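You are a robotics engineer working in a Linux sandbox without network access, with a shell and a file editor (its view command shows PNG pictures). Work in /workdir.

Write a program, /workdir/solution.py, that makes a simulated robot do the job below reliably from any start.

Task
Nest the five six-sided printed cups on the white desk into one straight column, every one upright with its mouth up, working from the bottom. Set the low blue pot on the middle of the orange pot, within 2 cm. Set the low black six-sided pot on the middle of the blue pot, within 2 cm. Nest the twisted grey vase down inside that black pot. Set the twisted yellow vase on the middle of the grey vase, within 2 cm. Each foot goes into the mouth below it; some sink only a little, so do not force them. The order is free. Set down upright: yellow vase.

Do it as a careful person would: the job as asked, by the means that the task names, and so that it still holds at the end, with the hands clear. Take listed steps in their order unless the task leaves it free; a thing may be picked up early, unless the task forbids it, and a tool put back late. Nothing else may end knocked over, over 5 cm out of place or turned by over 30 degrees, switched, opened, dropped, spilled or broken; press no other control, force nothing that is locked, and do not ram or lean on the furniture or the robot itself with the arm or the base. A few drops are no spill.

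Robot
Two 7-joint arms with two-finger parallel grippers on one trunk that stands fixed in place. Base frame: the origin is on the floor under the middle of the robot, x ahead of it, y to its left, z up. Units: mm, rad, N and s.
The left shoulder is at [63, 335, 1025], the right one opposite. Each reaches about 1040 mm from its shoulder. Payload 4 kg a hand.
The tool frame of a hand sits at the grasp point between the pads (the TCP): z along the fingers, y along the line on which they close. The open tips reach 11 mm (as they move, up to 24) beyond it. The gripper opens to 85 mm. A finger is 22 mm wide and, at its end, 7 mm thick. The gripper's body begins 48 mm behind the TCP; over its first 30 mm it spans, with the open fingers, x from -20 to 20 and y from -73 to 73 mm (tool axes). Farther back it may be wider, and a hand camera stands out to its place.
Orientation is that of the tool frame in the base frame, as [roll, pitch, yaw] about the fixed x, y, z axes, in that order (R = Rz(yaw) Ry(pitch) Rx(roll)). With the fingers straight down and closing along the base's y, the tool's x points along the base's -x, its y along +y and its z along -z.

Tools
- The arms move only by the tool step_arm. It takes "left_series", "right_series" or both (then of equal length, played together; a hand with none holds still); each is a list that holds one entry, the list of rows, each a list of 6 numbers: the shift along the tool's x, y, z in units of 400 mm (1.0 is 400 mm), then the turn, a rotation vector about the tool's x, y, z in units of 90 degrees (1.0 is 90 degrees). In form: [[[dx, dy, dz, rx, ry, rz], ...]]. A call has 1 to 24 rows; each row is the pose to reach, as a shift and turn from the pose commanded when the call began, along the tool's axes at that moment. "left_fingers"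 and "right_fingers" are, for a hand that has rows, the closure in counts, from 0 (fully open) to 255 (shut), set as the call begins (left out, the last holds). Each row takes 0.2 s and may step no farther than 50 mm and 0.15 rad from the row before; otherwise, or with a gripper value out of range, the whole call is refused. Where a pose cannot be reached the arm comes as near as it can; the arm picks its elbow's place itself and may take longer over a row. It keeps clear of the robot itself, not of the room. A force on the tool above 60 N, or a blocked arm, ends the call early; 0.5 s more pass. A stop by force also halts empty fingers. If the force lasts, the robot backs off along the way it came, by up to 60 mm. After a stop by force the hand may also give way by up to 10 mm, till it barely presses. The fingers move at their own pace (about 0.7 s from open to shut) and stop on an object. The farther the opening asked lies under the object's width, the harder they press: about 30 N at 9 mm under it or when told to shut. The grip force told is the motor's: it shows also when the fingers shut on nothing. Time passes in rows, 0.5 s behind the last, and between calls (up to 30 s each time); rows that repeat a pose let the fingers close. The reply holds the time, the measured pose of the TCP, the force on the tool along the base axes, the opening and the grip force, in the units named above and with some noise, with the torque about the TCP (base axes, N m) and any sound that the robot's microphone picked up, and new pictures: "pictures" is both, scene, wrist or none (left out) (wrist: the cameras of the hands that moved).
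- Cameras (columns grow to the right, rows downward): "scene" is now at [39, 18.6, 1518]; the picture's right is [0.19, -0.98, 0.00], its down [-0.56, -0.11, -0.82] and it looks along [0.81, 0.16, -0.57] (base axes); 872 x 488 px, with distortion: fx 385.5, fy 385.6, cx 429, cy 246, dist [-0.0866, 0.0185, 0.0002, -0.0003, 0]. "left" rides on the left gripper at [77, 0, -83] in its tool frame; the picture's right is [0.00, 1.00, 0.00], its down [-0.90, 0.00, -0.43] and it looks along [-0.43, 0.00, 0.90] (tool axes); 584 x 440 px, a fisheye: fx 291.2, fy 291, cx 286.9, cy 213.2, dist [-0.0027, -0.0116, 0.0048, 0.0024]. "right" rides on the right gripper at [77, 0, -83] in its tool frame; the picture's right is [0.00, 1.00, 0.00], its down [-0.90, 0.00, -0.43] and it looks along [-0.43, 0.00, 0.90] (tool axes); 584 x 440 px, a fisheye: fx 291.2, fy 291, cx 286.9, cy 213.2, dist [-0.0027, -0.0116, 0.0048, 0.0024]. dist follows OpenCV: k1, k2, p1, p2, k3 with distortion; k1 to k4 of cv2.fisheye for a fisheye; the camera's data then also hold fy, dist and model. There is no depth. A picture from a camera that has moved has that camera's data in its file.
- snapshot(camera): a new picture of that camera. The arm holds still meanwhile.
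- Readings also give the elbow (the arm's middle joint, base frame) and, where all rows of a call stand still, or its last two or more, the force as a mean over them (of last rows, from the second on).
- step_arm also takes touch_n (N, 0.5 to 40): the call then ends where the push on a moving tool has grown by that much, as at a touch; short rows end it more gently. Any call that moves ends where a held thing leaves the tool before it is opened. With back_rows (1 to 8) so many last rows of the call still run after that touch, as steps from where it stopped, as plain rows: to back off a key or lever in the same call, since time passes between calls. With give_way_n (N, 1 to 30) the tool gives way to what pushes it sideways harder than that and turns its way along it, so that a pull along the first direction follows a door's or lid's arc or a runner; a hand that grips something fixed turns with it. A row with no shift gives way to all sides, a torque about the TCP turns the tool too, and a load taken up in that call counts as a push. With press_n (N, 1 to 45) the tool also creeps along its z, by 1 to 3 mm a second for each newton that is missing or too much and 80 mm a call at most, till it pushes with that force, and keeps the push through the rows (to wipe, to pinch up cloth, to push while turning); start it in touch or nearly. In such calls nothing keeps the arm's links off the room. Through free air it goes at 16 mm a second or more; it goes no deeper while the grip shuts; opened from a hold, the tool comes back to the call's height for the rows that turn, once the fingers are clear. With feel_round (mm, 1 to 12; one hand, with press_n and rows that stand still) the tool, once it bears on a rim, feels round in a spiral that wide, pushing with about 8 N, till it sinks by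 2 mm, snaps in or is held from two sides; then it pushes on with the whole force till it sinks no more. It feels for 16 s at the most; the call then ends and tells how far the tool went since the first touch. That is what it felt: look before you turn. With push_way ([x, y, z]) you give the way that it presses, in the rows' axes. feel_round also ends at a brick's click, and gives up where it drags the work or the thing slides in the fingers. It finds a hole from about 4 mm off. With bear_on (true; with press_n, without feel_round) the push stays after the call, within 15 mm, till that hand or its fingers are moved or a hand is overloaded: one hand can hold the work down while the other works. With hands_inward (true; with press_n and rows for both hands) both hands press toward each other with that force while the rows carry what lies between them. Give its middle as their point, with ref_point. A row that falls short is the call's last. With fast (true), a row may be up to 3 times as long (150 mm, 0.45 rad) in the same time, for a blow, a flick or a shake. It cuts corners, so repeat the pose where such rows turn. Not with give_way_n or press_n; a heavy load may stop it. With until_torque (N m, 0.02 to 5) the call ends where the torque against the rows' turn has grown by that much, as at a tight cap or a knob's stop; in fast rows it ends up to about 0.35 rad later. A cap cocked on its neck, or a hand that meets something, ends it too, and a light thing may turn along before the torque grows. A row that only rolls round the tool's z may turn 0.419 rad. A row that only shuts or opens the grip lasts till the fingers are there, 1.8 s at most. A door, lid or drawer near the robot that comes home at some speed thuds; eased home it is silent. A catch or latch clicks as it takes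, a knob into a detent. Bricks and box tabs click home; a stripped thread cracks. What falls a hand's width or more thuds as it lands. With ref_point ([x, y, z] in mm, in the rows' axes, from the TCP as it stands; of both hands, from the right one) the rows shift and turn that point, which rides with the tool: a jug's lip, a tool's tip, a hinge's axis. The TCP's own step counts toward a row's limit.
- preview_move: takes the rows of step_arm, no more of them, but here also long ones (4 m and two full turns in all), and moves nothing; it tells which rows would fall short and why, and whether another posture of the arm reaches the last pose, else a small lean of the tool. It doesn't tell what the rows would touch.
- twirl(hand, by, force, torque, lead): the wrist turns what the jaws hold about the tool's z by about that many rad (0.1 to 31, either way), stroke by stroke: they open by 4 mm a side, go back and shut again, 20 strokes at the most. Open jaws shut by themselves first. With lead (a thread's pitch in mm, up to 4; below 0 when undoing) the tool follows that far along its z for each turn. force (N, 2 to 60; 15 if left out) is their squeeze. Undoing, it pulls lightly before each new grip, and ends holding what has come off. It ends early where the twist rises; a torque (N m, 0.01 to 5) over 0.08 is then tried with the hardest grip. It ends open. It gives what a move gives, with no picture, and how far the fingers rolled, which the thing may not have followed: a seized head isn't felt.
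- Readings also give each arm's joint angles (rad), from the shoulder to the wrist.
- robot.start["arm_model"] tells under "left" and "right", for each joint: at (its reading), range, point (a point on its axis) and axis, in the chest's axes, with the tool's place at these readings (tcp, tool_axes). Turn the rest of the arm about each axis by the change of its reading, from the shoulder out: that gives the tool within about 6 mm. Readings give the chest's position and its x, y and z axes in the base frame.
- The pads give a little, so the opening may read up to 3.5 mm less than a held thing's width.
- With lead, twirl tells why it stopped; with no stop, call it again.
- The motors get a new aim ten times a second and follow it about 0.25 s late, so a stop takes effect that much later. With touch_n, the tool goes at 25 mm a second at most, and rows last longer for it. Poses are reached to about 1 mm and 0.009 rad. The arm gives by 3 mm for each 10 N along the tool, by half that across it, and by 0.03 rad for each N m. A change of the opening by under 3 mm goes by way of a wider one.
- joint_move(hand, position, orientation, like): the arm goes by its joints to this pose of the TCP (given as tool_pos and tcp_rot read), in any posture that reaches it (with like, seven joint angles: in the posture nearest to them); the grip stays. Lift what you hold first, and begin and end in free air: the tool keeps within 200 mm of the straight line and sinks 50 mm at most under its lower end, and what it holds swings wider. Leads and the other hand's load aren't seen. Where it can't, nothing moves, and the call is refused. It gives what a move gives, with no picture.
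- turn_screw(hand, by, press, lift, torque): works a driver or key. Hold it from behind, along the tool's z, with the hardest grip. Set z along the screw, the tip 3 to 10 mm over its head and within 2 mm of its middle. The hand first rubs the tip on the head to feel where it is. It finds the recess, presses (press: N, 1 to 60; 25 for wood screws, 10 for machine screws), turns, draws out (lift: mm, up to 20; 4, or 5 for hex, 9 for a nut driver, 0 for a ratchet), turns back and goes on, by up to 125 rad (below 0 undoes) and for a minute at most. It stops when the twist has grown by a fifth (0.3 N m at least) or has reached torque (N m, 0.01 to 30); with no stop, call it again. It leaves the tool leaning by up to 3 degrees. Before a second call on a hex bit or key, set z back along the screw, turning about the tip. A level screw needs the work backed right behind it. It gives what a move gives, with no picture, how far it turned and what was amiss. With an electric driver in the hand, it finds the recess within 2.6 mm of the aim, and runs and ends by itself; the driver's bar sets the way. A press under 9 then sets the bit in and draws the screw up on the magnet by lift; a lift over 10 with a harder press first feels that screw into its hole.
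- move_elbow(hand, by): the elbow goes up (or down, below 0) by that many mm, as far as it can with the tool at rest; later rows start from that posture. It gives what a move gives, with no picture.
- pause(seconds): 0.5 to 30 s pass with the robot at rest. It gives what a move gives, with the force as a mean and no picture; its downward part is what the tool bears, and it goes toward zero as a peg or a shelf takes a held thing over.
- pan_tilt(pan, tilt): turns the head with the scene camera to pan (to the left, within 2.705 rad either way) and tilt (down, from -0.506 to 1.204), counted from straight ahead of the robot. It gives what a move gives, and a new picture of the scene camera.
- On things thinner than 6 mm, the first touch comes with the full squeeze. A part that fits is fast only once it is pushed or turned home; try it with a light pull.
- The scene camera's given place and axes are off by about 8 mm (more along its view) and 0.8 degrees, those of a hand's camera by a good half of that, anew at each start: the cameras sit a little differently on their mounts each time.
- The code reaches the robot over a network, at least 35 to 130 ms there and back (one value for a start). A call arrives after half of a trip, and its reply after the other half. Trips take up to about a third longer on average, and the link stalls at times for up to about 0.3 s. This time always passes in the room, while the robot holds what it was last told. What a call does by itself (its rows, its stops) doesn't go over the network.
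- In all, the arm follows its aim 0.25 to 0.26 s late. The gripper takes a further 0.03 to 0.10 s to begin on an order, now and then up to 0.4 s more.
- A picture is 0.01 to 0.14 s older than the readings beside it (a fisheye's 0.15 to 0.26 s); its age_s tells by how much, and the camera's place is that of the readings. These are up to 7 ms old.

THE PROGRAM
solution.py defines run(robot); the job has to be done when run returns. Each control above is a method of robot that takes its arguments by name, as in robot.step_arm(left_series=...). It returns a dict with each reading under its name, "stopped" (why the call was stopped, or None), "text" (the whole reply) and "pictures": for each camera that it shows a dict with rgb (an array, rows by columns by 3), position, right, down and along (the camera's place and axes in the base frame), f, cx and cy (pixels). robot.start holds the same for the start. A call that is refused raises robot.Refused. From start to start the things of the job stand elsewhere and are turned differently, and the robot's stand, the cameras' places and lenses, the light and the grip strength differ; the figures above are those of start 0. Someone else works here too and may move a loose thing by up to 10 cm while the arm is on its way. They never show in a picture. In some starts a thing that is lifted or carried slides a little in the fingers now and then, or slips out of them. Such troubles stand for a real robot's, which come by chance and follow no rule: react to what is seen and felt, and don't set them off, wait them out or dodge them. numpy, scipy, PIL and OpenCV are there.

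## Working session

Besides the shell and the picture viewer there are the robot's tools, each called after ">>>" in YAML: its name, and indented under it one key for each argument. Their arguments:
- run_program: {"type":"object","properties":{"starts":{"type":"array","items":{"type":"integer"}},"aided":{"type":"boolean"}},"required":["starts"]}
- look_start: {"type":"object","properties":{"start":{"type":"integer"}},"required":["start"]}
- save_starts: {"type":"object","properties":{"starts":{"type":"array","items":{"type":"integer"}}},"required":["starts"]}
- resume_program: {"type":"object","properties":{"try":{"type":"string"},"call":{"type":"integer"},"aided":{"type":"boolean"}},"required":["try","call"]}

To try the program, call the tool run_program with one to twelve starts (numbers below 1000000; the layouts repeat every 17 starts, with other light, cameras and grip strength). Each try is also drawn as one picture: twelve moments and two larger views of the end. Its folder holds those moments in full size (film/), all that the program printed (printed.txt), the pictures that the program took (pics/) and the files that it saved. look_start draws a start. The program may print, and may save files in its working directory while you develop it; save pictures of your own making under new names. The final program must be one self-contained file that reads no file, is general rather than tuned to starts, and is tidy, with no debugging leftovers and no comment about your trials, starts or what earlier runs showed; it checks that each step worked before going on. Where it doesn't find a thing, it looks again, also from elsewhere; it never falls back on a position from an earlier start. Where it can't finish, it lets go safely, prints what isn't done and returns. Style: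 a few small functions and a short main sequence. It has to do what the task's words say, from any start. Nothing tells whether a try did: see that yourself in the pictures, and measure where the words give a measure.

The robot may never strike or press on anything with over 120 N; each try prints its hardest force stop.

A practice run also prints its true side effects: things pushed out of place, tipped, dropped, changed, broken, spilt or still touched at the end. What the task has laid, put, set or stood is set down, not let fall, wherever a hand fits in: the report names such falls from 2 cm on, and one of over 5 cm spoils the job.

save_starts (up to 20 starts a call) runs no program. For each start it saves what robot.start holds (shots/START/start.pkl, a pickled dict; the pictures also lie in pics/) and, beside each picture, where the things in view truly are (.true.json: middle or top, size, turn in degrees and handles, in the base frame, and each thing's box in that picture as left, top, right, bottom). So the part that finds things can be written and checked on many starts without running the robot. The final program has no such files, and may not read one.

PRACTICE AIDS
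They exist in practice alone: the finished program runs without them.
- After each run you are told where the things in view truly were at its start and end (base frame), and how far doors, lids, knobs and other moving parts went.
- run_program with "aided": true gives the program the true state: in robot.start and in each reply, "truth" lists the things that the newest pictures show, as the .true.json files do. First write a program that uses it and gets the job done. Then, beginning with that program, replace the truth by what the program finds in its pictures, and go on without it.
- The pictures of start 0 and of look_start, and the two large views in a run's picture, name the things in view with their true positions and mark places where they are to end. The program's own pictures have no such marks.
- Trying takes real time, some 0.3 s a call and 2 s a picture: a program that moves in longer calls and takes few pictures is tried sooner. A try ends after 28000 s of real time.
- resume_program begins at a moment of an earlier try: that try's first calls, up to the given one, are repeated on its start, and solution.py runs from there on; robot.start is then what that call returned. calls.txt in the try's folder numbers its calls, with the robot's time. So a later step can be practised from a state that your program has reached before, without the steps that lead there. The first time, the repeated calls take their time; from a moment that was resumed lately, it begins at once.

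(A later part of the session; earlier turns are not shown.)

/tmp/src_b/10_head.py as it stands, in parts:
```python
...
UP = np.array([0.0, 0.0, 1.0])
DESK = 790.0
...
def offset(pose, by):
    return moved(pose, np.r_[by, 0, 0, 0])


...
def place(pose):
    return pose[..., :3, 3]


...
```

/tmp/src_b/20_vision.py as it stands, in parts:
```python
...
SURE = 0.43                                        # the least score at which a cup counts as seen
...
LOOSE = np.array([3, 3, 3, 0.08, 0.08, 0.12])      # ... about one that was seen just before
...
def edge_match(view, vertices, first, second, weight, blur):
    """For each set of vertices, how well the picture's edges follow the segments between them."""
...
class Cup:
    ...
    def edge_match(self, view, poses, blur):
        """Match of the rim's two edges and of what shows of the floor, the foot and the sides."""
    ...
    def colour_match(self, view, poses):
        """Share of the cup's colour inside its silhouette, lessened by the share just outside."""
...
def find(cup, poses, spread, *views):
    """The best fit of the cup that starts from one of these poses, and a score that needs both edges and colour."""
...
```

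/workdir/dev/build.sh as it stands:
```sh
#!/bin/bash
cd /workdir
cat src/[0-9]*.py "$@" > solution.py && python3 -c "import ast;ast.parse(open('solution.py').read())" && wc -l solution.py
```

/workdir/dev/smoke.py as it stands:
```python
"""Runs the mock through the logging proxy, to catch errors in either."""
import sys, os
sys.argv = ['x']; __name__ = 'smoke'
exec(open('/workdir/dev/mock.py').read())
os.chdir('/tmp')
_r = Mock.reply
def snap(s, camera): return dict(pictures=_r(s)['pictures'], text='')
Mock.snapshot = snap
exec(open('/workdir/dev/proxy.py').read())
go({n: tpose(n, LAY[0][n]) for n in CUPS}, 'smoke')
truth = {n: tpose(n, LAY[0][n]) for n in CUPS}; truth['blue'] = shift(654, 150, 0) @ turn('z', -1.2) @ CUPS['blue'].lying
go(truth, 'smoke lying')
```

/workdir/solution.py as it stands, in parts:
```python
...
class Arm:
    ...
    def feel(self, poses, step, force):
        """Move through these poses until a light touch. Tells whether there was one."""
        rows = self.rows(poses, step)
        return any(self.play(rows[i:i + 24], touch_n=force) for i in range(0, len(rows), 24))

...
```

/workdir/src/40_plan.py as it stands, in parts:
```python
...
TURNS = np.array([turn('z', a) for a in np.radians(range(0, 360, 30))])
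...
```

```bash
cd /workdir && sed -n 330,640p solution.py
```

```text
    points = np.concatenate([np.linspace(a, b, 9) for a, b in np.concatenate([lines, lines * [1, -1, 1]])])
    first = np.flatnonzero(np.arange(len(points)) % 9 < 8)
    view = View(picture, np.eye(4))

    def match(tools, blur):
        return edge_match(view, carry(tools, points), first, first + 1, np.ones(len(first)), blur)

    tool = refine(match, np.linalg.inv(mount), [5, 5, 5, 0, 0, 0.008], blur=3, rounds=20, count=600)
    return np.linalg.inv(tool), match(tool[None], 0.5)[0]


# ---------------------------------------------------------------- the arms

POSTURE = np.array([-0.68, 0.1, 0.12, 1.98, -1.06, 1.05, 1.82])    # the joints at rest: elbow up, wrist unwound


class Trouble(Exception):
    """A step did not work."""


def hand(towards, lean):
    """Tool axes with the fingers leaning from straight down towards a heading, camera on top."""
    return turn('z', towards) @ turn('y', -lean) @ turn('x', np.pi)


def heading(tools):
    return np.arctan2(tools[..., 0, 1], -tools[..., 1, 1])


def leaning(tools):
    return np.arctan2(tools[..., 2, 0], -tools[..., 2, 2])


def drawn_back(tool, way):
    """The tool moved off its work, half upwards and half backwards, so that the camera still sees the work."""
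    direction = UP - tool[:3, 2]
    return offset(tool, way * direction / np.linalg.norm(direction))


def between(start, end, step):
    """Evenly spaced poses from start to end, within a row's limits."""
    change = np.r_[place(end) - place(start), Rotation.from_matrix(end[:3, :3] @ start[:3, :3].T).as_rotvec()]
    count = int(max(np.linalg.norm(change[:3]) / step, np.linalg.norm(change[3:]) / min(0.13, 0.025 * step))) + 1
    return list(moved(start, np.outer(np.arange(1, count + 1) / count, change)))


class Arm:
    def __init__(self, robot, side):
        self.robot, self.side, self.sign = robot, side, 1 if side == 'left' else -1
        self.shoulder = np.array(robot.start['arm_model'][side]['point'][1]) + robot.start['chest position']
        self.rest = shift(500, 450 * self.sign, 1100) @ hand(-0.45 * self.sign, 0.9)
        self.read(robot.start)
        self.aim = self.pose
        self.mount = np.linalg.inv(self.pose) @ camera_pose(robot.start['pictures'][side])
        self.mount_score = 0.0
        self.cup = self.hold = None
        self.tried = []

    def read(self, reply):
        self.pose = shift(*reply[self.side + '_tool_pos'])
        self.pose[:3, :3] = Rotation.from_euler('xyz', reply[self.side + '_tcp_rot']).as_matrix()
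        self.opening, self.joints = reply[self.side + '_opening'], np.array(reply[self.side + '_joint angles'])

    def play(self, rows, **options):
        """One call through these tool poses. Tells why it was stopped, if it was."""
        steps = np.linalg.inv(self.aim) @ np.array(rows)
        series = np.c_[place(steps) / 400, Rotation.from_matrix(steps[:, :3, :3]).as_rotvec() / (np.pi / 2)]
        reply = self.robot.step_arm(**{self.side + '_series': [series.tolist()]}, **options)
        self.read(reply)
        miss = place(self.pose) - place(rows[-1])
        if reply['stopped'] or np.linalg.norm(miss) > 4:
            self.aim = self.pose
            return reply['stopped'] or ('it fell short' if np.linalg.norm(miss) > 12 else None)
        self.aim = offset(self.pose, -0.75 * miss)
        return None

    def rows(self, poses, step):
        rows = []
        for pose in poses:
            rows += between(rows[-1] if rows else self.aim, pose, step)
        return rows

    def move(self, *poses, step=40):
        rows = self.rows(poses, step) + [poses[-1]]
        for i in range(0, len(rows), 24):
            stopped = self.play(rows[i:i + 24])
            if stopped:
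                raise Trouble(f'the {self.side} arm stopped: {stopped}')

    def feel(self, poses, step, force):
        """Move through these poses until a light touch. Tells whether there was one."""
        rows = self.rows(poses, step)
        return any(self.play(rows[i:i + 24], touch_n=force) for i in range(0, len(rows), 24))

    def fingers(self, counts):
        self.play([self.aim] * 3, **{self.side + '_fingers': counts})

    def look(self):
        picture = self.robot.snapshot(camera=self.side)['pictures'][self.side]
        if self.mount_score < 0.8 and self.opening > 84:
            mount, score = fit_fingers(picture, self.mount)
            if score > max(self.mount_score, 0.5):
                self.mount, self.mount_score = mount, score
        return View(picture, self.pose @ self.mount)

    def unfold(self):
        """Turn the camera to the far side of the hand, the way that the wrist allows."""
        way = self.sign * np.sign(self.joints[6])
        with suppress(Trouble):
            self.move(shift(420, 330 * self.sign, 1150) @ hand(np.pi + 1.7 * way, 0), self.rest)
        self.unwind()

    def unwind(self):
        """In free air, bring wandered joints back to their posture at rest, if the robot finds a way."""
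        angles = Rotation.from_matrix(self.rest[:3, :3]).as_euler('xyz')
        for _ in range(2):
            if np.abs(self.joints - POSTURE).max() > 1:
                with suppress(self.robot.Refused):
                    self.read(self.robot.joint_move(hand=self.side, position=place(self.rest).tolist(),
                                                    orientation=angles.tolist(), like=POSTURE.tolist()))
                    self.aim = self.rest

    def balls(self):
        """The hand with what it holds."""
        if self.cup is None:
            return HAND
        return np.r_[HAND, np.c_[carry(self.hold, self.cup.outline[::4]), np.zeros(48)]]

    def parked(self):
        return np.linalg.norm(place(self.aim) - place(self.rest)) < 10

    def stretch(self, tools):
        """The way from the shoulder to the wrist, and its length."""
        way = place(tools) - 309.5 * tools[..., :3, 2] - self.shoulder
        return way, np.linalg.norm(way, axis=-1)

    def effort(self, tools):
        """How awkward these tool poses are; infinite where they are out of reach or were tried too often."""
        out, stretch = place(tools) - self.shoulder, self.stretch(tools)[1]
        swing = np.abs(np.angle(np.exp(1j * heading(tools)) / (out[..., 0] + 1j * out[..., 1])))
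        lean, roll = leaning(tools), np.abs(tools[..., 2, 1])
        cost = swing ** 2 + 2 * (lean - 0.6) ** 2 + 20 * roll ** 2
        cost += np.exp((stretch - 685) / 15) + np.exp((340 - stretch) / 30)
        repeats = sum(np.exp(-(((tools - old)[..., :3, :] / [0.5, 0.5, 0.5, 30]) ** 2).sum((-1, -2)))
                      for old in self.tried)
        within = (stretch < 722) & (swing < 1.9) & (-0.6 < lean) & (lean < 1.35) & (roll < 0.4) & (repeats < 1.6)
        return np.where(within, cost + 4 * repeats, np.inf)


# ---------------------------------------------------------------- planning

# The open hand and the forearm as balls (x, y, z, radius) in the tool frame.
HAND = np.array([(0, 48, 4, 14), (0, -48, 4, 14), (0, 55, -22, 16), (0, -55, -22, 16), (0, 52, -58, 24),
                 (0, -52, -58, 24), (0, 0, -75, 30), (0, 42, -88, 24), (0, -42, -88, 24), (0, 0, -115, 45),
                 (0, 0, -170, 50), (0, 0, -235, 60), (0, 0, -310, 70), (77, 0, -95, 35)], float)
TURNS = np.array([turn('z', a) for a in np.radians(range(0, 360, 30))])
WAYS = np.array([hand(a, lean) for a in np.radians(range(0, 360, 10)) for lean in np.radians(range(-165, 170, 10))])


def room(tools, cups, balls=HAND, slack=0):
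    """The least distance of the hand from the desk and from these cups."""
    points = carry(tools, balls[:, :3])
    gaps = [points[..., 2] - DESK] + [cup.gap(points, slack) for cup in cups]
    return (np.min(gaps, 0) - balls[:, 3]).min(-1)


def burden(arm, tools, cups):
    """The cost of these tool poses, for the arm's posture and for the room around the hand."""
    cost = arm.effort(tools)
    gap = room(tools[np.isfinite(cost)], cups)
    cost[np.isfinite(cost)] += np.where(gap > 2, np.exp((15 - gap) / 6), np.inf)
    return cost


def hidden(arm, tools, base):
    """Whether, at these tool poses, the base's mouth lies behind a finger or the held cup for the camera."""
    balls = np.r_[HAND[:6], [[*place(arm.hold), arm.cup.mouth]]]
    blocks = carry(np.linalg.inv(arm.mount), balls[:, :3])
    mouth = place(np.linalg.inv(tools @ arm.mount) @ base.pose)
    near, far = np.linalg.norm(blocks, axis=1), np.linalg.norm(mouth, axis=1)
    apart = np.arccos(mouth @ blocks.T / np.outer(far, near)) - balls[:, 3] / near
    return apart.min(1) < base.mouth / far + 0.03


def level(pose):
    """The turn about the cup's axis that makes its y axis level."""
    return turn('z', np.arctan2(pose[2, 1], pose[2, 0]))


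def grips_on(cup):
    """Tool poses in the cup's frame, and their costs. A lying cup may be taken at either end, and a little askew."""
    lying = tilt(cup.pose) > 45
    skews = np.array([0, -0.25, 0.25, -0.5, 0.5] if lying and tilt(cup.pose) < 135 else [0])
    grips = np.concatenate([level(cup.pose) @ turn('x', skew) @ WAYS for skew in skews])
    depth = min(10, cup.height - cup.sink[1] - 23)               # the fingertips stay clear of the mouth below
    grips[:, 2, 3] = np.where(grips[:, 2, 2] < 0, -15, 18 - cup.height) if lying else -depth
    skews = np.abs(skews).repeat(len(WAYS))
    half_width = (cup.mouth - cup.slope * grips[:, 2, 3]) / np.cos(skews) + 15 * np.tan(skews)
    fits = (half_width < 43) & (room(cup.pose @ grips, [cup], HAND[6:]) > 2)
    return grips[fits], 60 * skews[fits]


def choose_grasp(arms, cup, goals, costs, others, beside_goal):
    """The arm, and its tool's pose on the cup, that best serve to take the cup to one of the goals."""
    grips, grip_costs = grips_on(cup)
    best = np.inf, None, None
    for arm in arms:
        start = grip_costs + burden(arm, cup.pose @ grips, others)
        crossing = 0.5 * (arm.sign * (goals[:, 1, 3] - cup.pose[1, 3]) > 30)
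        for i in np.argsort(start):
            if start[i] + np.min(costs) >= best[0]:
                break
            cost = start[i] + np.min(costs + crossing + burden(arm, goals @ grips[i], beside_goal))
            if cost < best[0]:
                best = cost, arm, grips[i]
    return best[1:]


def choose_goal(arm, goals, costs, cups):
    """The goal for the held cup that suits the arm best."""
    costs = costs + burden(arm, goals @ np.linalg.inv(arm.hold), cups)
    if not np.isfinite(costs).any():
        raise Trouble(f'the {arm.side} arm finds no place to set the {arm.cup.name} cup down')
    return goals[costs.argmin()]


def seats(cup, base):
    """The cup's poses in the base's mouth, turned the ways in which the foot has the most play."""
    middle = shift(*place(base.pose) + UP * (cup.height - np.mean(cup.sink)))
    yaw = np.arctan2(base.pose[1, 0], base.pose[0, 0])
    return middle @ turn('z', yaw + np.radians(15)) @ TURNS


def seated(cup, base):
    x, y, z = place(cup.pose) - place(base.pose)
    return tilt(cup.pose) < 6 and np.hypot(x, y) < 10 and cup.sink[0] - 3 < cup.height - z < cup.sink[1] + 6


# ---------------------------------------------------------------- the job

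def make_cups():
    """Bottom to top: height, radius of mouth and foot, and how deep the foot sinks into the cup below."""
    return [Cup('orange', 54.7, 38, 29.6, (0, 0)), Cup('blue', 54.7, 38, 29.6, (8, 11)),
            Cup('black', 54.7, 38, 29.6, (8, 11)), Cup('grey', 78, 31.9, 23.6, (47, 53), 6),
            Cup('yellow', 106, 31.8, 23.7, (12, 22), 8, -1.17)]


class Job:
    def __init__(self, robot):
        self.robot = robot
        self.arms = [Arm(robot, 'left'), Arm(robot, 'right')]
        self.cups = make_cups()
        self.column = []
        self.views, self.first_views = [], []
        self.edge, self.vain_hunts = None, 0

    def others(self, *cups):
        return [cup for cup in self.cups if cup.pose is not None and cup not in cups]

    # -- looking

    def survey(self):
        """With the hands parked, see where the loose cups are and how much of the column stands."""
        scene = self.robot.pan_tilt(pan=0, tilt=0.75)['pictures']['scene']
        self.views = [View(scene)] + [arm.look() for arm in self.arms]
        for cup in self.cups[len(self.column):]:
            if not cup.lost and (cup.pose is None or agree(cup, cup.pose, self.views)[1] < SURE):
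                pose = find_standing(cup, self.views)
                cup.pose, cup.lost = (cup.pose, True) if pose is None else (pose, False)
        if not self.first_views:
            self.first_views = [View(view.lens, view.pose) for view in self.views]
            self.edge = front_edge(self.views[0])
            for cup in self.others():
                cup.first_pose = cup.pose.copy()
        while self.column and not self.stands(self.column[-1]):
            self.column.pop().lost = True
        for cup in self.column:
            cup.pose[:2, 3] = self.column[-1].pose[:2, 3]

    def stands(self, top):
        """Whether the top of the column is still there, by the survey or else by a closer look."""
        if any(find(top, grid(top.pose, (20, 20), 4), RESTING, view)[1] > 0.5 for view in self.views):
            return True
        pose, score = find(top, grid(top.pose, (120, 120), 4), RESTING, *self.close_views(place(top.pose)))
        if score > SURE:
            top.pose = pose
        return score > SURE

    def close_views(self, point):
        """Two pictures of this point by one hand, from a little way off."""
        arm = self.arms[int(point[1] < 0)]
        x, y, _ = point - arm.shoulder
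        outward = shift(max(point[0], 660), *point[1:]) @ turn('z', np.arctan2(y, x) + RNG.uniform(-0.3, 0.3))
        views = []
        for aside in (55 * arm.sign, -55 * arm.sign):
            self.travel(arm, self.lifted(arm, (outward @ shift(-110, aside, 140) @ hand(0, 0.5))[None])[0])
            views.append(arm.look())
        return views

    def searches(self, cup):
        """Fits of a lost cup, look by look: in the column's mouth, where it was last, then all over the desk."""
        last = np.r_[[750, 0] if cup.pose is None else place(cup.pose)[:2], DESK + 40]
        if self.column and np.hypot(*(place(self.column[-1].pose) - last)[:2]) < 90:
            seat = seats(cup, self.column[-1])[0]
            yield find(cup, grid(seat, (30, 30), 5), LEANING, *self.close_views(place(seat)))
        points = [np.array([x, y, DESK + 40]) for x in (680, 860) for y in (280, 20, -240, -500)]
        for point in sorted([last] + points, key=lambda point: np.linalg.norm(point - last)):
            spots = grid(shift(*point[:2], 0), (200, 200), 8)
            spots = spots[self.likely(cup, carry(spots, UP[None] * (DESK + 30))) > 0]
            if len(spots):
                pose, score = find_fallen(cup, spots, self.close_views(point))
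```

```bash
cd /workdir && sed -n 640,920p solution.py
```

```text
                pose, score = find_fallen(cup, spots, self.close_views(point))
                if score and self.likely(cup, carry(pose[None], cup.outline * 0.8))[0] > 0.35:
                    yield pose, score

    def likely(self, cup, points):
        """For each set of points, the share that lies where the cup first stood or where things have changed."""
        if cup.first_pose is None:
            return np.ones(len(points))
        home = np.linalg.norm((points - place(cup.first_pose))[..., :2], axis=-1) < 60
        return (home | changed(points, self.views, self.first_views)).mean(1)

    def hunt(self, cup):
        for pose, score in self.searches(cup):
            if score > SURE:
                cup.pose, cup.lost = pose, False
                return self.clear_hands()
        self.vain_hunts += 1
        raise Trouble(f'the {cup.name} cup is not to be seen')

    def spot(self, cup, view, reach, spread):
        """Look for the cup around its last place. Tells how far off it was."""
        pose, score = find(cup, grid(cup.pose, (reach, reach), 4), spread, view)
        if score < SURE:
            cup.lost = cup not in self.column
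            raise Trouble(f'the {cup.name} cup is not where it was')
        cup.pose, cup.lost, way = pose, False, place(pose) - place(cup.pose)
        return np.linalg.norm(way)

    def see_held(self, arm):
        """Look how the cup sits in the fingers."""
        if arm.opening < 30:
            raise Trouble(f'the {arm.cup.name} cup has slipped out')
        cup, view = arm.cup, arm.look()
        cup.pose = arm.pose @ arm.hold
        if tilt(cup.pose) > 45:                                  # the closing fingers swing a lying cup round
            swung = moved(arm.pose, np.outer(np.linspace(-0.6, 0.6, 41), [0, 0, 0, *UP])) @ arm.hold
            cup.pose = swung[(cup.edge_match(view, swung, 2.5) + 0.4 * cup.colour_match(view, swung)).argmax()]
        self.spot(cup, view, 8, LOOSE)
        arm.hold = np.linalg.inv(arm.pose) @ cup.pose
        return view

    def desk_share(self, poses, radius):
        """How much of the ground under these poses looks like free desk."""
        ring = radius * np.c_[np.cos(Cup.ANGLES), np.sin(Cup.ANGLES), np.zeros(48)][::4]
        points = place(poses)[:, None] * [1, 1, 0] + UP * DESK + np.r_[ring, 0.5 * ring]
        return np.max([view.colour(view.project(points), 'desk') for view in self.views], 0).mean(1)

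    # -- choosing places

    def rests(self, cup):
        """Poses for the cup on free desk, and their costs: upright, or else lying so that it can be stood up next."""
        spots = grid(shift(self.edge + 195, 0, 0), (120, 520), 40)
        middles = place(spots) + UP * (DESK + 30)
        gaps = np.min([np.full(len(spots), 999)] + [other.gap(middles) for other in self.others(cup)], 0)
        costs = 24 - 20 * self.desk_share(spots, 75) - 4 * self.desk_share(spots, 150) + np.exp((110 - gaps) / 15)
        costs += np.linalg.norm(middles - place(cup.pose), axis=1) / 300
        ground = self.desk_share(spots, 50)
        free = ground >= 0.87 * ground.max()
        spots, costs = (spots[free, None] @ TURNS).reshape(-1, 4, 4), costs[free].repeat(len(TURNS))
        grasps = spots @ cup.lying @ level(cup.lying) @ shift(0, 0, -15) @ hand(np.pi, 1.25)
        later = costs + 15 + np.min([burden(arm, grasps, self.others(cup)) for arm in self.arms], 0)
        best = np.argsort(later)[:250]
        lying = spots[best, None] @ cup.lying @ TURNS @ level(cup.pose).T
        return np.r_[spots @ cup.standing, lying.reshape(-1, 4, 4)], np.r_[costs, later[best].repeat(len(TURNS))]

    def lookout(self, arm, base, seat):
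        """A tool pose near the base and away from the desk's edge, from which the camera sees the base's mouth."""
        above = offset(seat, UP * (np.mean(arm.cup.sink) + 18)) @ np.linalg.inv(arm.hold)
        angles = np.linspace(-0.9, 0.9, 7)
        spin, swing, away = (a.ravel() for a in np.meshgrid(angles, angles, np.arange(90, 220, 10)))
        back = -away * np.exp(1j * (heading(above) + spin + swing))
        tools = self.lifted(arm, moved(above, np.c_[back.real, back.imag, np.zeros((len(away), 3)), spin]))
        cost = away / 50 + swing ** 2 + 2 * np.minimum(arm.effort(tools), 15) + 100 * hidden(arm, tools, base)
        cost += np.linalg.norm(place(tools) - place(arm.aim), axis=1) / 100 + (tools[:, 2, 3] - above[2, 3]) / 20
        cost += 20 * np.exp(np.minimum(self.edge - tools[:, 0, 3], 0) / 50)
        return tools[cost.argmin()]

    # -- moving

    def lifted(self, arm, tools):
        """These tool poses, raised clear of the cups and drawn within the arm's reach."""
        balls = arm.balls()
        for _ in range(40):
            way, length = arm.stretch(tools)
            tools[:, :2, 3] -= way[:, :2] * np.maximum(1 - 715 / length, 0)[:, None]
            gap = np.minimum(room(tools, self.others(arm.cup), balls, 20), room(tools, self.column, balls, 50))
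            tools[gap < 13, 2, 3] += 10
        return tools

    def glide(self, arm, goal):
        """Go there, rising over whatever stands in the way and keeping a held cup well back from the desk's edge."""
        ends = np.array([arm.aim, goal])
        middle = shift(*place(ends).mean(0)) @ hand(heading(ends).mean(), leaning(ends).mean())
        line = np.array([arm.aim] + arm.rows([middle, goal], 25 if arm.cup else 35))
        if arm.cup:
            from_ends = np.linalg.norm(place(line)[:, None] - place(ends), axis=-1).min(1)
            line[:, 0, 3] += np.clip(self.edge + 160 - line[:, 0, 3], 0, from_ends)
        line = self.lifted(arm, line)
        line[:, 2, 3] = maximum_filter1d(line[:, 2, 3], 3)
        arm.move(*line, goal)

    def travel(self, arm, goal):
        """Go there with the other arm out of the way."""
        for other in self.arms:
            if other is not arm and not other.parked():
                self.park(other)
        self.glide(arm, goal)

    def pick(self, arm, cup, grip):
        """Close in on the cup look by look, grip it, lift it and see how it sits."""
        def check(slack, spread):
            if self.spot(cup, arm.look(), 100 if tilt(cup.pose) < 6 else 16, spread) > slack:
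                raise Trouble(f'the {cup.name} cup has moved')

        arm.tried.append(cup.pose @ grip)
        self.travel(arm, self.lifted(arm, drawn_back(cup.pose @ grip, 130)[None])[0])
        check(25, np.maximum(RESTING, LOOSE))
        self.travel(arm, offset(cup.pose @ grip, UP * 58))
        check(10, LOOSE)
        grasp = cup.pose @ grip
        arm.feel([offset(grasp, UP * 50), grasp], 5, 4)
        if np.linalg.norm(place(arm.pose) - place(grasp)) > 8:
            raise Trouble(f'the hand touched something on its way down to the {cup.name} cup')
        check(6, LOOSE)
        arm.fingers(255)
        if not 2 * cup.foot - 5 < arm.opening < 82:
            raise Trouble(f'the fingers did not close on the {cup.name} cup')
        arm.cup, arm.hold = cup, np.linalg.inv(arm.pose) @ cup.pose
        arm.move(offset(arm.aim, UP * 40), step=15)
        self.see_held(arm)

    def bring(self, arm, base):
        """Carry the held cup up to the column, see just where its mouth is, and tell the seat there."""
        way = np.inf
        for _ in range(4):
            seat = choose_goal(arm, seats(arm.cup, base), 0, self.others(arm.cup, *self.column))
            if way < 15:
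                return seat
            self.travel(arm, self.lookout(arm, base, seat))
            way = self.spot(base, self.see_held(arm), 120, RESTING)
        raise Trouble(f'the {base.name} cup keeps moving')

    def insert(self, arm, base, seat):
        """Dip the foot's edge into the mouth, draw it to the wall, right the cup, lower it. Tells whether it sits."""
        cup = arm.cup
        forward = turn('z', heading(seat @ np.linalg.inv(arm.hold)))
        spin = forward.T @ offset(seat, -place(seat))

        def tool(ahead, up, lean):
            edge = shift(*place(base.pose)) @ forward @ shift(ahead - cup.foot, 0, up) @ turn('y', -lean)
            return edge @ shift(cup.foot, 0, cup.height) @ spin @ np.linalg.inv(arm.hold)

        self.travel(arm, tool(7, 14, 0.21))
        self.see_held(arm)
        dip = [(7, 6, 0.21), (7, -3.5, 0.21), (-2.5, -3.5, 0.21), (-3.5, -3.5, 0), (0, -3.5, 0)]
        arm.feel([tool(*point) for point in dip], 2.5, 4)
        if tilt(arm.pose @ arm.hold) > 4:                        # caught on the rim
            return False
        touched = cup.sink[0] > 20 and arm.feel([tool(0, 2 - cup.sink[0], 0)], 3, 4)
        touched = touched or arm.feel([tool(0, -cup.sink[1] - 4, 0)], 1, 3)
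        self.see_held(arm)
        return touched and seated(cup, base)

    def release(self, arm):
        cup, arm.cup = arm.cup, None
        cup.pose = arm.pose @ arm.hold
        arm.fingers(0)
        arm.move(offset(arm.aim, UP * 50), step=15)
        self.spot(cup, arm.look(), 24, LOOSE)

    def set_down(self, arm, goals, costs):
        tool = choose_goal(arm, goals, costs, self.others(arm.cup)) @ np.linalg.inv(arm.hold)
        self.travel(arm, offset(tool, UP * 50))
        arm.feel([offset(tool, UP * -15)], 3, 3)
        self.release(arm)

    def park(self, arm):
        if not arm.parked():
            self.glide(arm, arm.rest)
        arm.unwind()

    def clear_hands(self):
        """Set down whatever is held, open the fingers and park both arms."""
        for arm in self.arms:
            if arm.cup and np.abs(arm.joints).max() > 3:         # a joint at its end
                self.park(arm)
            if arm.cup and arm.opening > 30:
                self.set_down(arm, *self.rests(arm.cup))
            if arm.cup:
                ahead = arm.pose @ shift(0, 0, 60)
                arm.cup.pose, arm.cup.lost, arm.cup = shift(*ahead[:2, 3], 0) @ arm.cup.standing, True, None
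            if arm.opening < 82:
                arm.fingers(0)
            self.park(arm)

    # -- the steps

    def nest(self, cup, base):
        """Put the cup into the top of the column, if one arm can do that. Tells whether it could."""
        arm, grip = choose_grasp(self.arms, cup, seats(cup, base), 0, self.others(cup), self.others(cup, *self.column))
        if arm:
            self.pick(arm, cup, grip)
            if not any(self.insert(arm, base, self.bring(arm, base)) for _ in range(2)):
                raise Trouble(f'the {cup.name} cup does not go into the {base.name} one')
            self.release(arm)
            if not seated(cup, base):
                raise Trouble(f'the {cup.name} cup does not sit straight in the {base.name} one')
            self.column.append(cup)
        return bool(arm)

    def rearrange(self, cup):
        """Set the cup down where it is easier to take, or else make room by moving a loose cup next to it."""
        loose = [other for other in self.others(cup, *self.column) if not other.lost]
        for mover in [cup] + [other for other in loose if other.gap(carry(cup.pose, cup.outline)).min() < 90]:
            goals, costs = self.rests(mover)
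            arm, grip = choose_grasp(self.arms, mover, goals, costs, self.others(mover), self.others(mover))
            if arm:
                self.pick(arm, mover, grip)
                return self.set_down(arm, goals, costs)
        cup.lost = True
        raise Trouble(f'the {cup.name} cup is out of reach')

    def advance(self):
        """Take one step with the first cup that is not yet in its place."""
        for cup in self.cups[len(self.column):]:
            if cup.lost:
                self.hunt(cup)
            if seated(cup, self.column[-1]) if self.column else tilt(cup.pose) < 6:
                self.column.append(cup)
            elif self.column and tilt(cup.pose) < 45 and self.nest(cup, self.column[-1]):
                return
            else:
                return self.rearrange(cup)

    def attempt(self, *steps):
        """Take these steps until one fails. Tells whether all of them worked."""
        try:
            for step in steps:
                step()
        except (Trouble, self.robot.Refused) as trouble:
            print(trouble)
            return False
        return True


def run(robot):
    job = Job(robot)
    job.attempt(*(arm.unfold for arm in job.arms))
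    for _ in range(25):
        if job.attempt(job.clear_hands, job.survey):
            if job.column == job.cups or job.vain_hunts > 1:
                break
            job.attempt(job.advance)
    job.attempt(job.clear_hands)
    for cup in job.cups[len(job.column):]:
        print(f'not done: the {cup.name} cup is not in the column')
```

```bash
cd /workdir && python3 - <<'E'
from dev.sub import sub
sub('src/50_job.py',
("""            cup.pose = swung[(cup.edge_match(view, swung, 2.5) + 0.4 * cup.colour_match(view, swung)).argmax()]
""",
"""            pose, score = find(cup, swung, LOOSE, view)
            cup.pose = pose if score > SURE else cup.pose
"""),
("""        \"\"\"Poses for the cup on free desk, and their costs: upright, or else lying so that it can be stood up next.\"\"\"
""",
"""        \"\"\"Poses for the cup on free desk, and their costs: upright, else lying ready to be stood up, else as it is.\"\"\"
"""),
("place(cup.pose), axis=1) / 300", "place(cup.pose), axis=1) / 100"),
("""        return np.r_[spots @ cup.standing, lying.reshape(-1, 4, 4)], np.r_[costs, later[best].repeat(len(TURNS))]
""",
"""        hovering = offset(cup.pose, UP * (DESK + 30 + cup.height) - place(cup.pose))
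        return (np.r_[spots @ cup.standing, lying.reshape(-1, 4, 4), spots @ hovering],
                np.r_[costs, later[best].repeat(len(TURNS)), costs + 500])
"""),
)
E
grep -n "def set_down" -A6 src/50_job.py; cat dev/x3.py dev/x5.py; cat dev/g2.py
```

```text
248:    def set_down(self, arm, goals, costs):
249-        tool = choose_goal(arm, goals, costs, self.others(arm.cup)) @ np.linalg.inv(arm.hold)
250-        self.travel(arm, offset(tool, UP * 50))
251-        arm.feel([offset(tool, UP * -15)], 3, 3)
252-        self.release(arm)
253-
254-    def park(self, arm):

# scenario: lay two cups down first, then do the job
import random
_survey0 = Job.survey
_DONE = []
def _survey(job):
    _survey0(job)
    if _DONE: return
    _DONE.append(1)
    rng = random.SystemRandom()
    for cup in rng.sample(job.cups[1:], 2):
        try:
            spots = grid(shift(job.edge + 190, -80, DESK + 30), (100, 380), 20)
            gaps = np.min([o.gap(place(spots)) for o in job.others(cup)], 0)
            spots = spots[(job.desk_share(spots, 60) > 0.97) & (gaps > 75)]
            for _ in range(30):
                s = spots[rng.randrange(len(spots))]; h = rng.uniform(-np.pi, np.pi)
                goals = np.array([shift(*s[:2, 3], 0) @ turn('z', h) @ cup.lying @ turn('z', a) @ level(cup.pose).T for a in np.radians(range(0, 360, 10))])
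                arm, grip = choose_grasp(job.arms, cup, goals, 0, job.others(cup), job.others(cup))
                if arm: break
            note('LAY', cup.name, s[:2, 3], round(np.degrees(h)))
            job.pick(arm, cup, grip)
            job.set_down(arm, goals, 0)
        except Trouble as t: pass
        job.clear_hands()
    _survey0(job)
    for c in job.cups:
        if tilt(c.pose) > 30: c.lost = True
Job.survey = _survey

# scenario: the first grip on each lying cup is as skewed as allowed
_grips_on = grips_on
_SK = set()
def grips_on(cup):
    g, c = _grips_on(cup)
    if 45 < tilt(cup.pose) < 135 and cup.name not in _SK: c = 120 - 4 * c
    return g, c
_pick0 = Job.pick
def _pick(job, arm, cup, grip):
    lying = tilt(cup.pose) > 45
    if lying: _SK.add(cup.name); note('SKEW', cup.name, 'asked', np.arcsin(grip[2, 1]).round(2), 'z', grip[2, 3], 'lean', leaning(cup.pose @ grip).round(2), place(cup.pose @ grip).round())
    _pick0(job, arm, cup, grip)
    if lying: note('SKEW', cup.name, 'got', np.arcsin(arm.hold[1, 2]).round(2), 'opening', arm.opening, 'tilt', tilt(cup.pose).round())
Job.pick = _pick
"""Planning only: can a cup that has toppled somewhere along its carry be stood up again?"""
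exec(open('/workdir/dev/lib.py').read())
LAY = pickle.load(open('/workdir/dev/layouts.pkl', 'rb')); SV = pickle.load(open('/workdir/dev/surveys.pkl', 'rb'))
class R: start = {**pickle.load(open('/workdir/shots/0/start.pkl', 'rb'))}
VIEWS = {}
class J(Job):
    def pick(self, arm, cup, grip):
        arm.tried.append(cup.pose @ grip)
        arm.cup, arm.hold = cup, np.linalg.inv(grip); self.notes.append(f'{arm.side[0]} L{np.degrees(leaning(cup.pose @ grip)):.0f} h{np.degrees(heading(cup.pose @ grip)):.0f}')
    def set_down(self, arm, goals, costs):
        cup = arm.cup; cup.pose = choose_goal(arm, goals, costs, self.others(cup)); T = cup.pose @ np.linalg.inv(arm.hold)
        mid = carry(cup.pose, UP[None] * -cup.height / 2)[0]
        self.notes.append(f'> D{mid[0] - self.edge:.0f} y{mid[1]:.0f} t{tilt(cup.pose):.0f} L{np.degrees(leaning(T)):.0f} h{np.degrees(heading(T)):.0f} sh{self.desk_share(shift(*mid)[None], 50)[0]:.1f};'); arm.cup = None
        self.worst = min(self.worst, self.desk_share(shift(*mid)[None], 50)[0])
def case(seed):
    rng = np.random.default_rng(seed); i = seed % 17; k = 1 + seed // 17 % 4
    if i not in VIEWS: VIEWS[i] = [View(*v) for v in SV[i]]
    job = J(R); job.views = VIEWS[i]; job.edge = front_edge(job.views[0]); job.notes = []; job.worst = 1
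    for c in job.cups: c.pose = tpose(c.name, LAY[i][c.name])
    for a, b in zip(job.cups, job.cups[1:k]): b.pose = seats(b, a)[0]
    job.column = job.cups[:k]; cup = job.cups[k]; home = place(cup.pose)[:2].copy()
    while True:
        to = place(job.cups[0].pose)[:2] + [40, 0] - home
        xy = home + to * rng.uniform(0, 1) * rng.uniform(0.5, 1) * max(0, 1 - 100 / np.linalg.norm(to))
        a = rng.uniform(0, 6.3); xy = xy + rng.uniform(30, 150) * np.array([np.cos(a), np.sin(a)]); h = rng.uniform(-np.pi, np.pi)
        cup.pose = shift(*xy, 0) @ turn('z', h) @ cup.lying @ turn('z', rng.uniform(0, 6))
        pts = carry(cup.pose, np.r_[cup.outline, (cup.outline[:48] + cup.outline[144:]) / 2])
        if xy[0] > job.edge + 25 and min(o.gap(pts).min() for o in job.others(cup)) > 0 and (np.linalg.norm(xy - home) < 60 or job.desk_share(shift(*xy, 0)[None], 35)[0] > 0.85): break
    gap = min(o.gap(pts).min() for o in job.others(cup))
    label = f'{seed} lay{i} {cup.name} {xy.round()} h{np.degrees(h):.0f} gap{gap:.0f}'
    t0 = time.time(); ok = False
    for n in range(5):
        if tilt(cup.pose) < 45 and choose_grasp(job.arms, cup, seats(cup, job.column[-1]), 0, job.others(cup), job.others(cup, *job.column))[0]: ok = True; break
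        try: job.rearrange(cup)
        except Trouble as t: job.notes.append(str(t)); break
    return ok, n, job.worst, xy[0], h, gap, f'{label} {time.time() - t0:.0f}s ' + ' '.join(job.notes)
if __name__ == '__main__':
    from multiprocessing import Pool
    import os
    with Pool(os.cpu_count()) as p: out = p.map(case, range(int(sys.argv[1])), 1)
    pickle.dump(out, open('/tmp/g2.pkl', 'wb'))
    print('ok', sum(o[0] for o in out), 'of', len(out), 'steps', np.bincount([o[1] for o in out if o[0]]), 'poor spots', sum(o[2] < 0.85 for o in out))
    for o in [o for o in out if not o[0]][:int(sys.argv[2]) if len(sys.argv) > 2 else 40]: print(o[-1][:170])
```

```bash
cd /workdir && python3 - <<'E'
from dev.sub import sub
sub('src/50_job.py',
("""        arm.feel([offset(tool, UP * -15)], 3, 3)
""",
"""        arm.feel([offset(tool, UP * -150)], 3, 3)
"""),
)
E
dev/build.sh && awk 'length > 120' solution.py; python3 dev/smoke.py 2>&1 | tail -5; time python3 dev/g2.py 204 2>&1 | tail -15
```

```text
898 solution.py
smoke  OK 53 st680 3s  4
smoke lying  OK 69 st700 3s l:blu t81 L-6>t0 L75 5
ok 195 of 204 steps [  0 126  67   2] poor spots 0
10 lay10 blue [735. -49.] h5 gap21 0s r L55 h25 > D235 y40 t0 L55 h20 sh1.0; the blue cup is out of reach
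16 lay16 blue [744.   8.] h22 gap0 0s l L45 h-4 > D315 y160 t0 L45 h-20 sh1.0; the blue cup is out of reach
52 lay1 yellow [831. -99.] h18 gap24 0s the yellow cup is out of reach
61 lay10 yellow [ 812. -177.] h-24 gap15 0s the yellow cup is out of reach
69 lay1 blue [948. -22.] h103 gap32 0s r L45 h22 > D115 y0 t0 L45 h20 sh1.0; the blue cup is out of reach
100 lay15 black [ 628. -176.] h171 gap10 0s the black cup is out of reach
135 lay16 yellow [937. -31.] h-100 gap78 0s the yellow cup is out of reach
170 lay0 grey [885. -27.] h-113 gap13 0s r L45 h26 > D115 y160 t0 L45 h30 sh1.0; the grey cup is out of reach
188 lay1 yellow [ 813. -163.] h-93 gap8 0s the yellow cup is out of reach
real	0m15.912s
user	0m29.036s
sys	0m1.781s
```

```bash
cd /workdir && cat dev/mock.py | head -80; (time python3 dev/mock.py plain 3) 2>&1 | tail -12; (time python3 dev/mock.py lying 3) 2>&1 | tail -12
```

```text
"""Kinematic stand-in for the robot: checks control flow and planning only."""
exec(open('/workdir/dev/lib.py').read())
LAY = pickle.load(open('/workdir/dev/layouts.pkl','rb'))
START = pickle.load(open('/workdir/shots/0/start.pkl','rb'))
class Refused(Exception): pass
class Mock:
    Refused = Refused
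    def __init__(s, truth):
        s.start, s.truth = START, truth
        s.T = {k: rpose(START, k) for k in ('left','right')}; s.open = dict(left=85., right=85.); s.held = {}
        s.calls = 0; s.notes = []; s.worst = 0; s.tight = 99
    def reply(s, stopped=None):
        r = dict(stopped=stopped, pictures={k: dict(START['pictures'][k], side=k) for k in START['pictures']})
        for k, T in s.T.items():
            r[k+'_tool_pos'] = place(T).tolist(); r[k+'_tcp_rot'] = Rotation.from_matrix(T[:3,:3]).as_euler('xyz').tolist(); r[k+'_opening'] = s.open[k]; r[k+'_force'] = [0,0,0]; r[k+'_joint angles'] = POSTURE
        return r
    def snapshot(s, camera): return s.reply()
    def pan_tilt(s, pan, tilt): return s.reply()
    def support(s, n):
        c, P = CUPS[n], s.truth[n]
        low = carry(P, c.outline)[:, 2].min()
        for m, Q in list(s.truth.items())[::-1]:
            if m != n and np.linalg.norm((place(Q) - place(P))[:2]) < 10 and Q[2,3] < P[2,3] and tilt(P) < 2: return low - (Q[2,3] - c.sink[1] + 1)
        return low - DESK
    def step_arm(s, touch_n=None, **kw):
        s.calls += 1
        k = 'left' if 'left_series' in kw else 'right'
        rows = np.array(kw[k+'_series'][0]); assert 1 <= len(rows) <= 24 and np.isfinite(rows).all()
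        f = kw.get(k+'_fingers')
        if f == 255:
            s.open[k] = 0
            for n, P in s.truth.items():
                q = carry(np.linalg.inv(P), place(s.T[k])[None])[0]
                if np.hypot(*q[:2]) < 6 and -CUPS[n].height < q[2] < 5 and (k not in s.held or q[2] > -20):
                    s.held[k] = n, np.linalg.inv(s.T[k]) @ P; s.open[k] = 2*CUPS[n].mouth; s.notes.append(f"{k[0]}:{n[:3]} t{tilt(P):.0f} L{np.degrees(leaning(s.T[k])):.0f}")
        if f == 0:
            if k in s.held: s.notes.append(f">t{tilt(s.truth[s.held[k][0]]):.0f} L{np.degrees(leaning(s.T[k])):.0f}"); assert s.support(s.held[k][0]) < 6, s.support(s.held[k][0])
            s.open[k] = 85.; s.held.pop(k, None)
        T0 = s.T[k]
        for r in rows:
            D = np.eye(4); D[:3,3] = r[:3]*400; D[:3,:3] = Rotation.from_rotvec(r[3:]*np.pi/2).as_matrix()
            T = T0 @ D
            assert np.linalg.norm(place(T)-place(s.T[k])) <= 50 and Rotation.from_matrix(T[:3,:3] @ s.T[k][:3,:3].T).magnitude() <= 0.15
            s.T[k] = T
            st = np.linalg.norm(place(T) - 309.5*T[:3,2] - [63, 335 if k=='left' else -335, 1025]); s.worst = max(s.worst, st)
            if k in s.held:
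                n, H = s.held[k]; s.truth[n] = T @ H
                if touch_n and s.support(n) < 0: return s.reply('touch')
        return s.reply()
def fake_find(cup, poses, spread, *views):
    P = M.truth[cup.name]
    if not len(poses): return None, 0
    ok = (np.linalg.norm(place(poses) - place(P), axis=1) < 12) & (poses[:, :3, 2] @ P[:3, 2] > 0.9)
    return (P.copy(), 0.7) if ok.any() else (None, 0.0)
find = fake_find
def find_standing(cup, views): return M.truth[cup.name].copy() if tilt(M.truth[cup.name]) < 5 else None
def find_fallen(cup, spots, views): return M.truth[cup.name].copy(), 0.7 * (np.abs(M.truth[cup.name][:2, 3] - spots[:, :2, 3]).max(1).min() < 20)
def changed(points, *a): return np.ones(points.shape[:-1], bool)
def fit_fingers(picture, mount): return mount, 0.9
def front_edge(view): return 560
Cup.edge_match = lambda c, v, poses, b: -np.linalg.norm(poses - M.truth[c.name], axis=(1, 2))
Cup.colour_match = lambda c, v, poses: 0
class View:
    def __init__(s, picture, pose=None): s.lens = picture; s.pose = camera_pose(picture) if pose is None else pose
    def project(s, p): return p
    def colour(s, p, name):
        x, y = p[..., 0], p[..., 1]
        return ((x > 560) & (y < 480) & ~((x > 810) & (y < -160)) & (x < 960)).astype(float)
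def go(truth, label):
    global M
    M = Mock(truth); t0 = time.time()
    import io, contextlib
    buf = io.StringIO()
    with contextlib.redirect_stdout(buf): run(M)
    label += ' ' + ';'.join(sorted(set(buf.getvalue().splitlines())))
    z = [M.truth[n] for n in CUPS]
    ok = all(np.linalg.norm((place(a)-place(b))[:2]) < 5 and a[2,3] < b[2,3] and tilt(b) < 3 for a, b in zip(z, z[1:]))
    print(label, 'OK' if ok else 'FAIL', M.calls, f'st{M.worst:.0f} {time.time()-t0:.0f}s', ' '.join(a + b for a, b in zip(M.notes[::2], M.notes[1::2]) if ' t0 ' not in a)[:150], len(M.notes)//2)
    return ok
if __name__ == '__main__':
0  OK 53 st680 4s  4
1  OK 53 st671 4s  4
2  OK 53 st646 4s  4

real	0m11.653s
user	0m9.938s
sys	0m1.893s
0 blue [654. 150.] h-68  OK 69 st701 3s l:blu t81 L-6>t0 L75 5
1 black [ 686. -416.] h91  OK 73 st671 3s r:bla t81 L-6>t0 L75 5
2 grey [ 638. -170.] h-5  OK 66 st712 3s r:gre t84 L-9>t0 L75 5

real	0m9.190s
user	0m7.903s
sys	0m1.471s
```

```bash
cd /workdir && dev/build.sh dev/x3.py dev/x5.py dev/proxy.py && cat dev/build.sh && ls runs 2>/dev/null | tail -3; ls | head -30
```

```text
998 solution.py
#!/bin/bash
cd /workdir
cat src/[0-9]*.py "$@" > solution.py && python3 -c "import ast;ast.parse(open('solution.py').read())" && wc -l solution.py
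032_start267
032_start268
033_start265
dev
pics
runs
shots
solution.py
src
start0
```

>>> run_program:
  starts: [263,265,271,272,273,274]
  aided: true

```text
start 263: the program ran to its end; ended at 534 s after 262 calls; force stops 0; side effects: none; picture: runs/034_start263/film.png
truly, at the start (base frame, mm): printed pot middle [798.0, -82.0, 817.0], turned -33.0 degrees; printed pot middle [661.0, -198.0, 817.0], turned -83.0 degrees; printed pot middle [633.0, -319.0, 817.0], turned -94.0 degrees; printed vase middle [774.0, 246.0, 829.0], turned 65.0 degrees; printed vase middle [848.0, 130.0, 843.0], turned -179.0 degrees
truly, at the end (base frame, mm): printed pot middle [664.0, -198.0, 862.0], turned -10.0 degrees; printed pot middle [663.0, -198.0, 817.0], turned -85.0 degrees; printed pot middle [665.0, -197.0, 906.0], turned -115.0 degrees; printed vase middle [665.0, -197.0, 921.0], turned 21.0 degrees; printed vase middle [666.0, -196.0, 997.0], turned 121.0 degrees
the left arm stopped: stopped in row 16 (left hand): the held thing left the tool; the commanded pose is now the measured one
the left arm stopped: stopped in row 9 (left hand): the held thing left the tool; the commanded pose is now the measured one

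start 265: the program ran to its end; ended at 323 s after 167 calls; force stops 0; side effects: none; picture: runs/034_start265/film.png
truly, at the start (base frame, mm): printed pot middle [697.0, 41.0, 817.0], turned 151.0 degrees; printed pot middle [712.0, -138.0, 817.0], turned 38.0 degrees; printed pot middle [754.0, -337.0, 817.0], turned 10.0 degrees; printed vase middle [807.0, 185.0, 829.0], turned 81.0 degrees; printed vase middle [879.0, -68.0, 843.0], turned 121.0 degrees
truly, at the end (base frame, mm): printed pot middle [713.0, -138.0, 862.0], turned 144.0 degrees; printed pot middle [713.0, -138.0, 817.0], turned 39.0 degrees; printed pot middle [714.0, -138.0, 906.0], turned 69.0 degrees; printed vase middle [714.0, -138.0, 921.0], turned 55.0 degrees; printed vase middle [714.0, -137.0, 998.0], turned 107.0 degrees

start 271: the program ran to its end; ended at 268 s after 142 calls; force stops 0; side effects: g printed vase tipped; g printed vase tipped; g printed vase is still touched; picture: runs/034_start271/film.png
truly, at the start (base frame, mm): printed pot middle [661.0, 36.0, 817.0], turned 130.0 degrees; printed pot middle [783.0, -55.0, 817.0], turned -152.0 degrees; printed pot middle [745.0, -264.0, 817.0], turned -92.0 degrees; printed vase middle [768.0, 271.0, 829.0], turned -99.0 degrees; printed vase middle [815.0, 59.0, 843.0], turned -168.0 degrees
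truly, at the end (base frame, mm): printed pot middle [784.0, -56.0, 862.0], turned 133.0 degrees; printed pot middle [784.0, -56.0, 817.0], turned -152.0 degrees; printed pot middle [785.0, -56.0, 907.0], turned -122.0 degrees; printed vase middle [754.0, 422.0, 1080.0], turned 102.0 degrees; printed vase middle [705.0, -381.0, 818.0], turned 180.0 degrees; notebook middle [950.0, 320.0, 796.0], turned -78.0 degrees
the left arm stopped: it fell short
the left arm stopped: it fell short
the left arm stopped: it fell short
the left arm stopped: it fell short
the left arm stopped: it fell short
the left arm stopped: it fell short
the left arm stopped: it fell short
the left arm stopped: it fell short
the left arm stopped: it fell short
the left arm stopped: it fell short
the left arm stopped: it fell short
the left arm stopped: it fell short
the left arm stopped: it fell short
the left arm stopped: it fell short
the left arm stopped: it fell short
the left arm stopped: it fell short
the left arm stopped: it fell short
the left arm stopped: it fell short
the left arm stopped: it fell short
the left arm stopped: it fell short
the left arm stopped: it fell short
the left arm stopped: it fell short
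the left arm stopped: it fell short
not done: the grey cup is not in the column
not done: the yellow cup is not in the column

start 272: the program ran to its end; ended at 499 s after 252 calls; force stops 0; side effects: none; picture: runs/034_start272/film.png
truly, at the start (base frame, mm): printed pot middle [650.0, 21.0, 817.0], turned 30.0 degrees; printed pot middle [794.0, -74.0, 817.0], turned -33.0 degrees; printed pot middle [674.0, -270.0, 817.0], turned 1.0 degrees; printed vase middle [735.0, 294.0, 829.0], turned 18.0 degrees; printed vase middle [783.0, 83.0, 843.0], turned 21.0 degrees
truly, at the end (base frame, mm): printed pot middle [794.0, -74.0, 862.0], turned 42.0 degrees; printed pot middle [794.0, -75.0, 817.0], turned -33.0 degrees; printed pot middle [794.0, -74.0, 906.0], turned -3.0 degrees; printed vase middle [793.0, -73.0, 921.0], turned 163.0 degrees; printed vase middle [794.0, -73.0, 998.0], turned 22.0 degrees
the right arm stopped: stopped in row 10 (right hand): the held thing left the tool; the commanded pose is now the measured one
the left arm stopped: stopped in row 9 (left hand): the held thing left the tool; the commanded pose is now the measured one

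start 273: the program ran to its end; ended at 338 s after 167 calls; force stops 0; side effects: none; picture: runs/034_start273/film.png
truly, at the start (base frame, mm): printed pot middle [850.0, 9.0, 817.0], turned -86.0 degrees; printed pot middle [741.0, -180.0, 817.0], turned -51.0 degrees; printed pot middle [711.0, -331.0, 817.0], turned 61.0 degrees; printed vase middle [728.0, 275.0, 829.0], turned 46.0 degrees; printed vase middle [872.0, -84.0, 843.0], turned -2.0 degrees
truly, at the end (base frame, mm): printed pot middle [742.0, -182.0, 862.0], turned -94.0 degrees; printed pot middle [742.0, -182.0, 817.0], turned -49.0 degrees; printed pot middle [741.0, -183.0, 906.0], turned 71.0 degrees; printed vase middle [741.0, -184.0, 921.0], turned 27.0 degrees; printed vase middle [741.0, -185.0, 999.0], turned -9.0 degrees

start 274: the program ran to its end; ended at 585 s after 298 calls; force stops 0; side effects: g printed vase tipped; g printed vase on the floor; picture: runs/034_start274/film.png
truly, at the start (base frame, mm): printed pot middle [787.0, -26.0, 817.0], turned -98.0 degrees; printed pot middle [650.0, -60.0, 817.0], turned -121.0 degrees; printed pot middle [704.0, -319.0, 817.0], turned -88.0 degrees; printed vase middle [660.0, 228.0, 829.0], turned 19.0 degrees; printed vase middle [852.0, 85.0, 843.0], turned 16.0 degrees
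truly, at the end (base frame, mm): printed pot middle [646.0, -62.0, 862.0], turned -107.0 degrees; printed pot middle [646.0, -61.0, 817.0], turned -122.0 degrees; printed pot middle [645.0, -62.0, 907.0], turned -152.0 degrees; printed vase middle [208.0, 168.0, 27.0], turned -142.0 degrees; printed vase middle [878.0, 89.0, 843.0], turned -12.0 degrees
the grey cup has moved
the right arm stopped: stopped in row 13 (right hand): the held thing left the tool; the commanded pose is now the measured one
the left arm stopped: stopped in row 15 (left hand): the held thing left the tool; the commanded pose is now the measured one
the grey cup is not to be seen
the grey cup is not to be seen
not done: the grey cup is not in the column
not done: the yellow cup is not in the column
```

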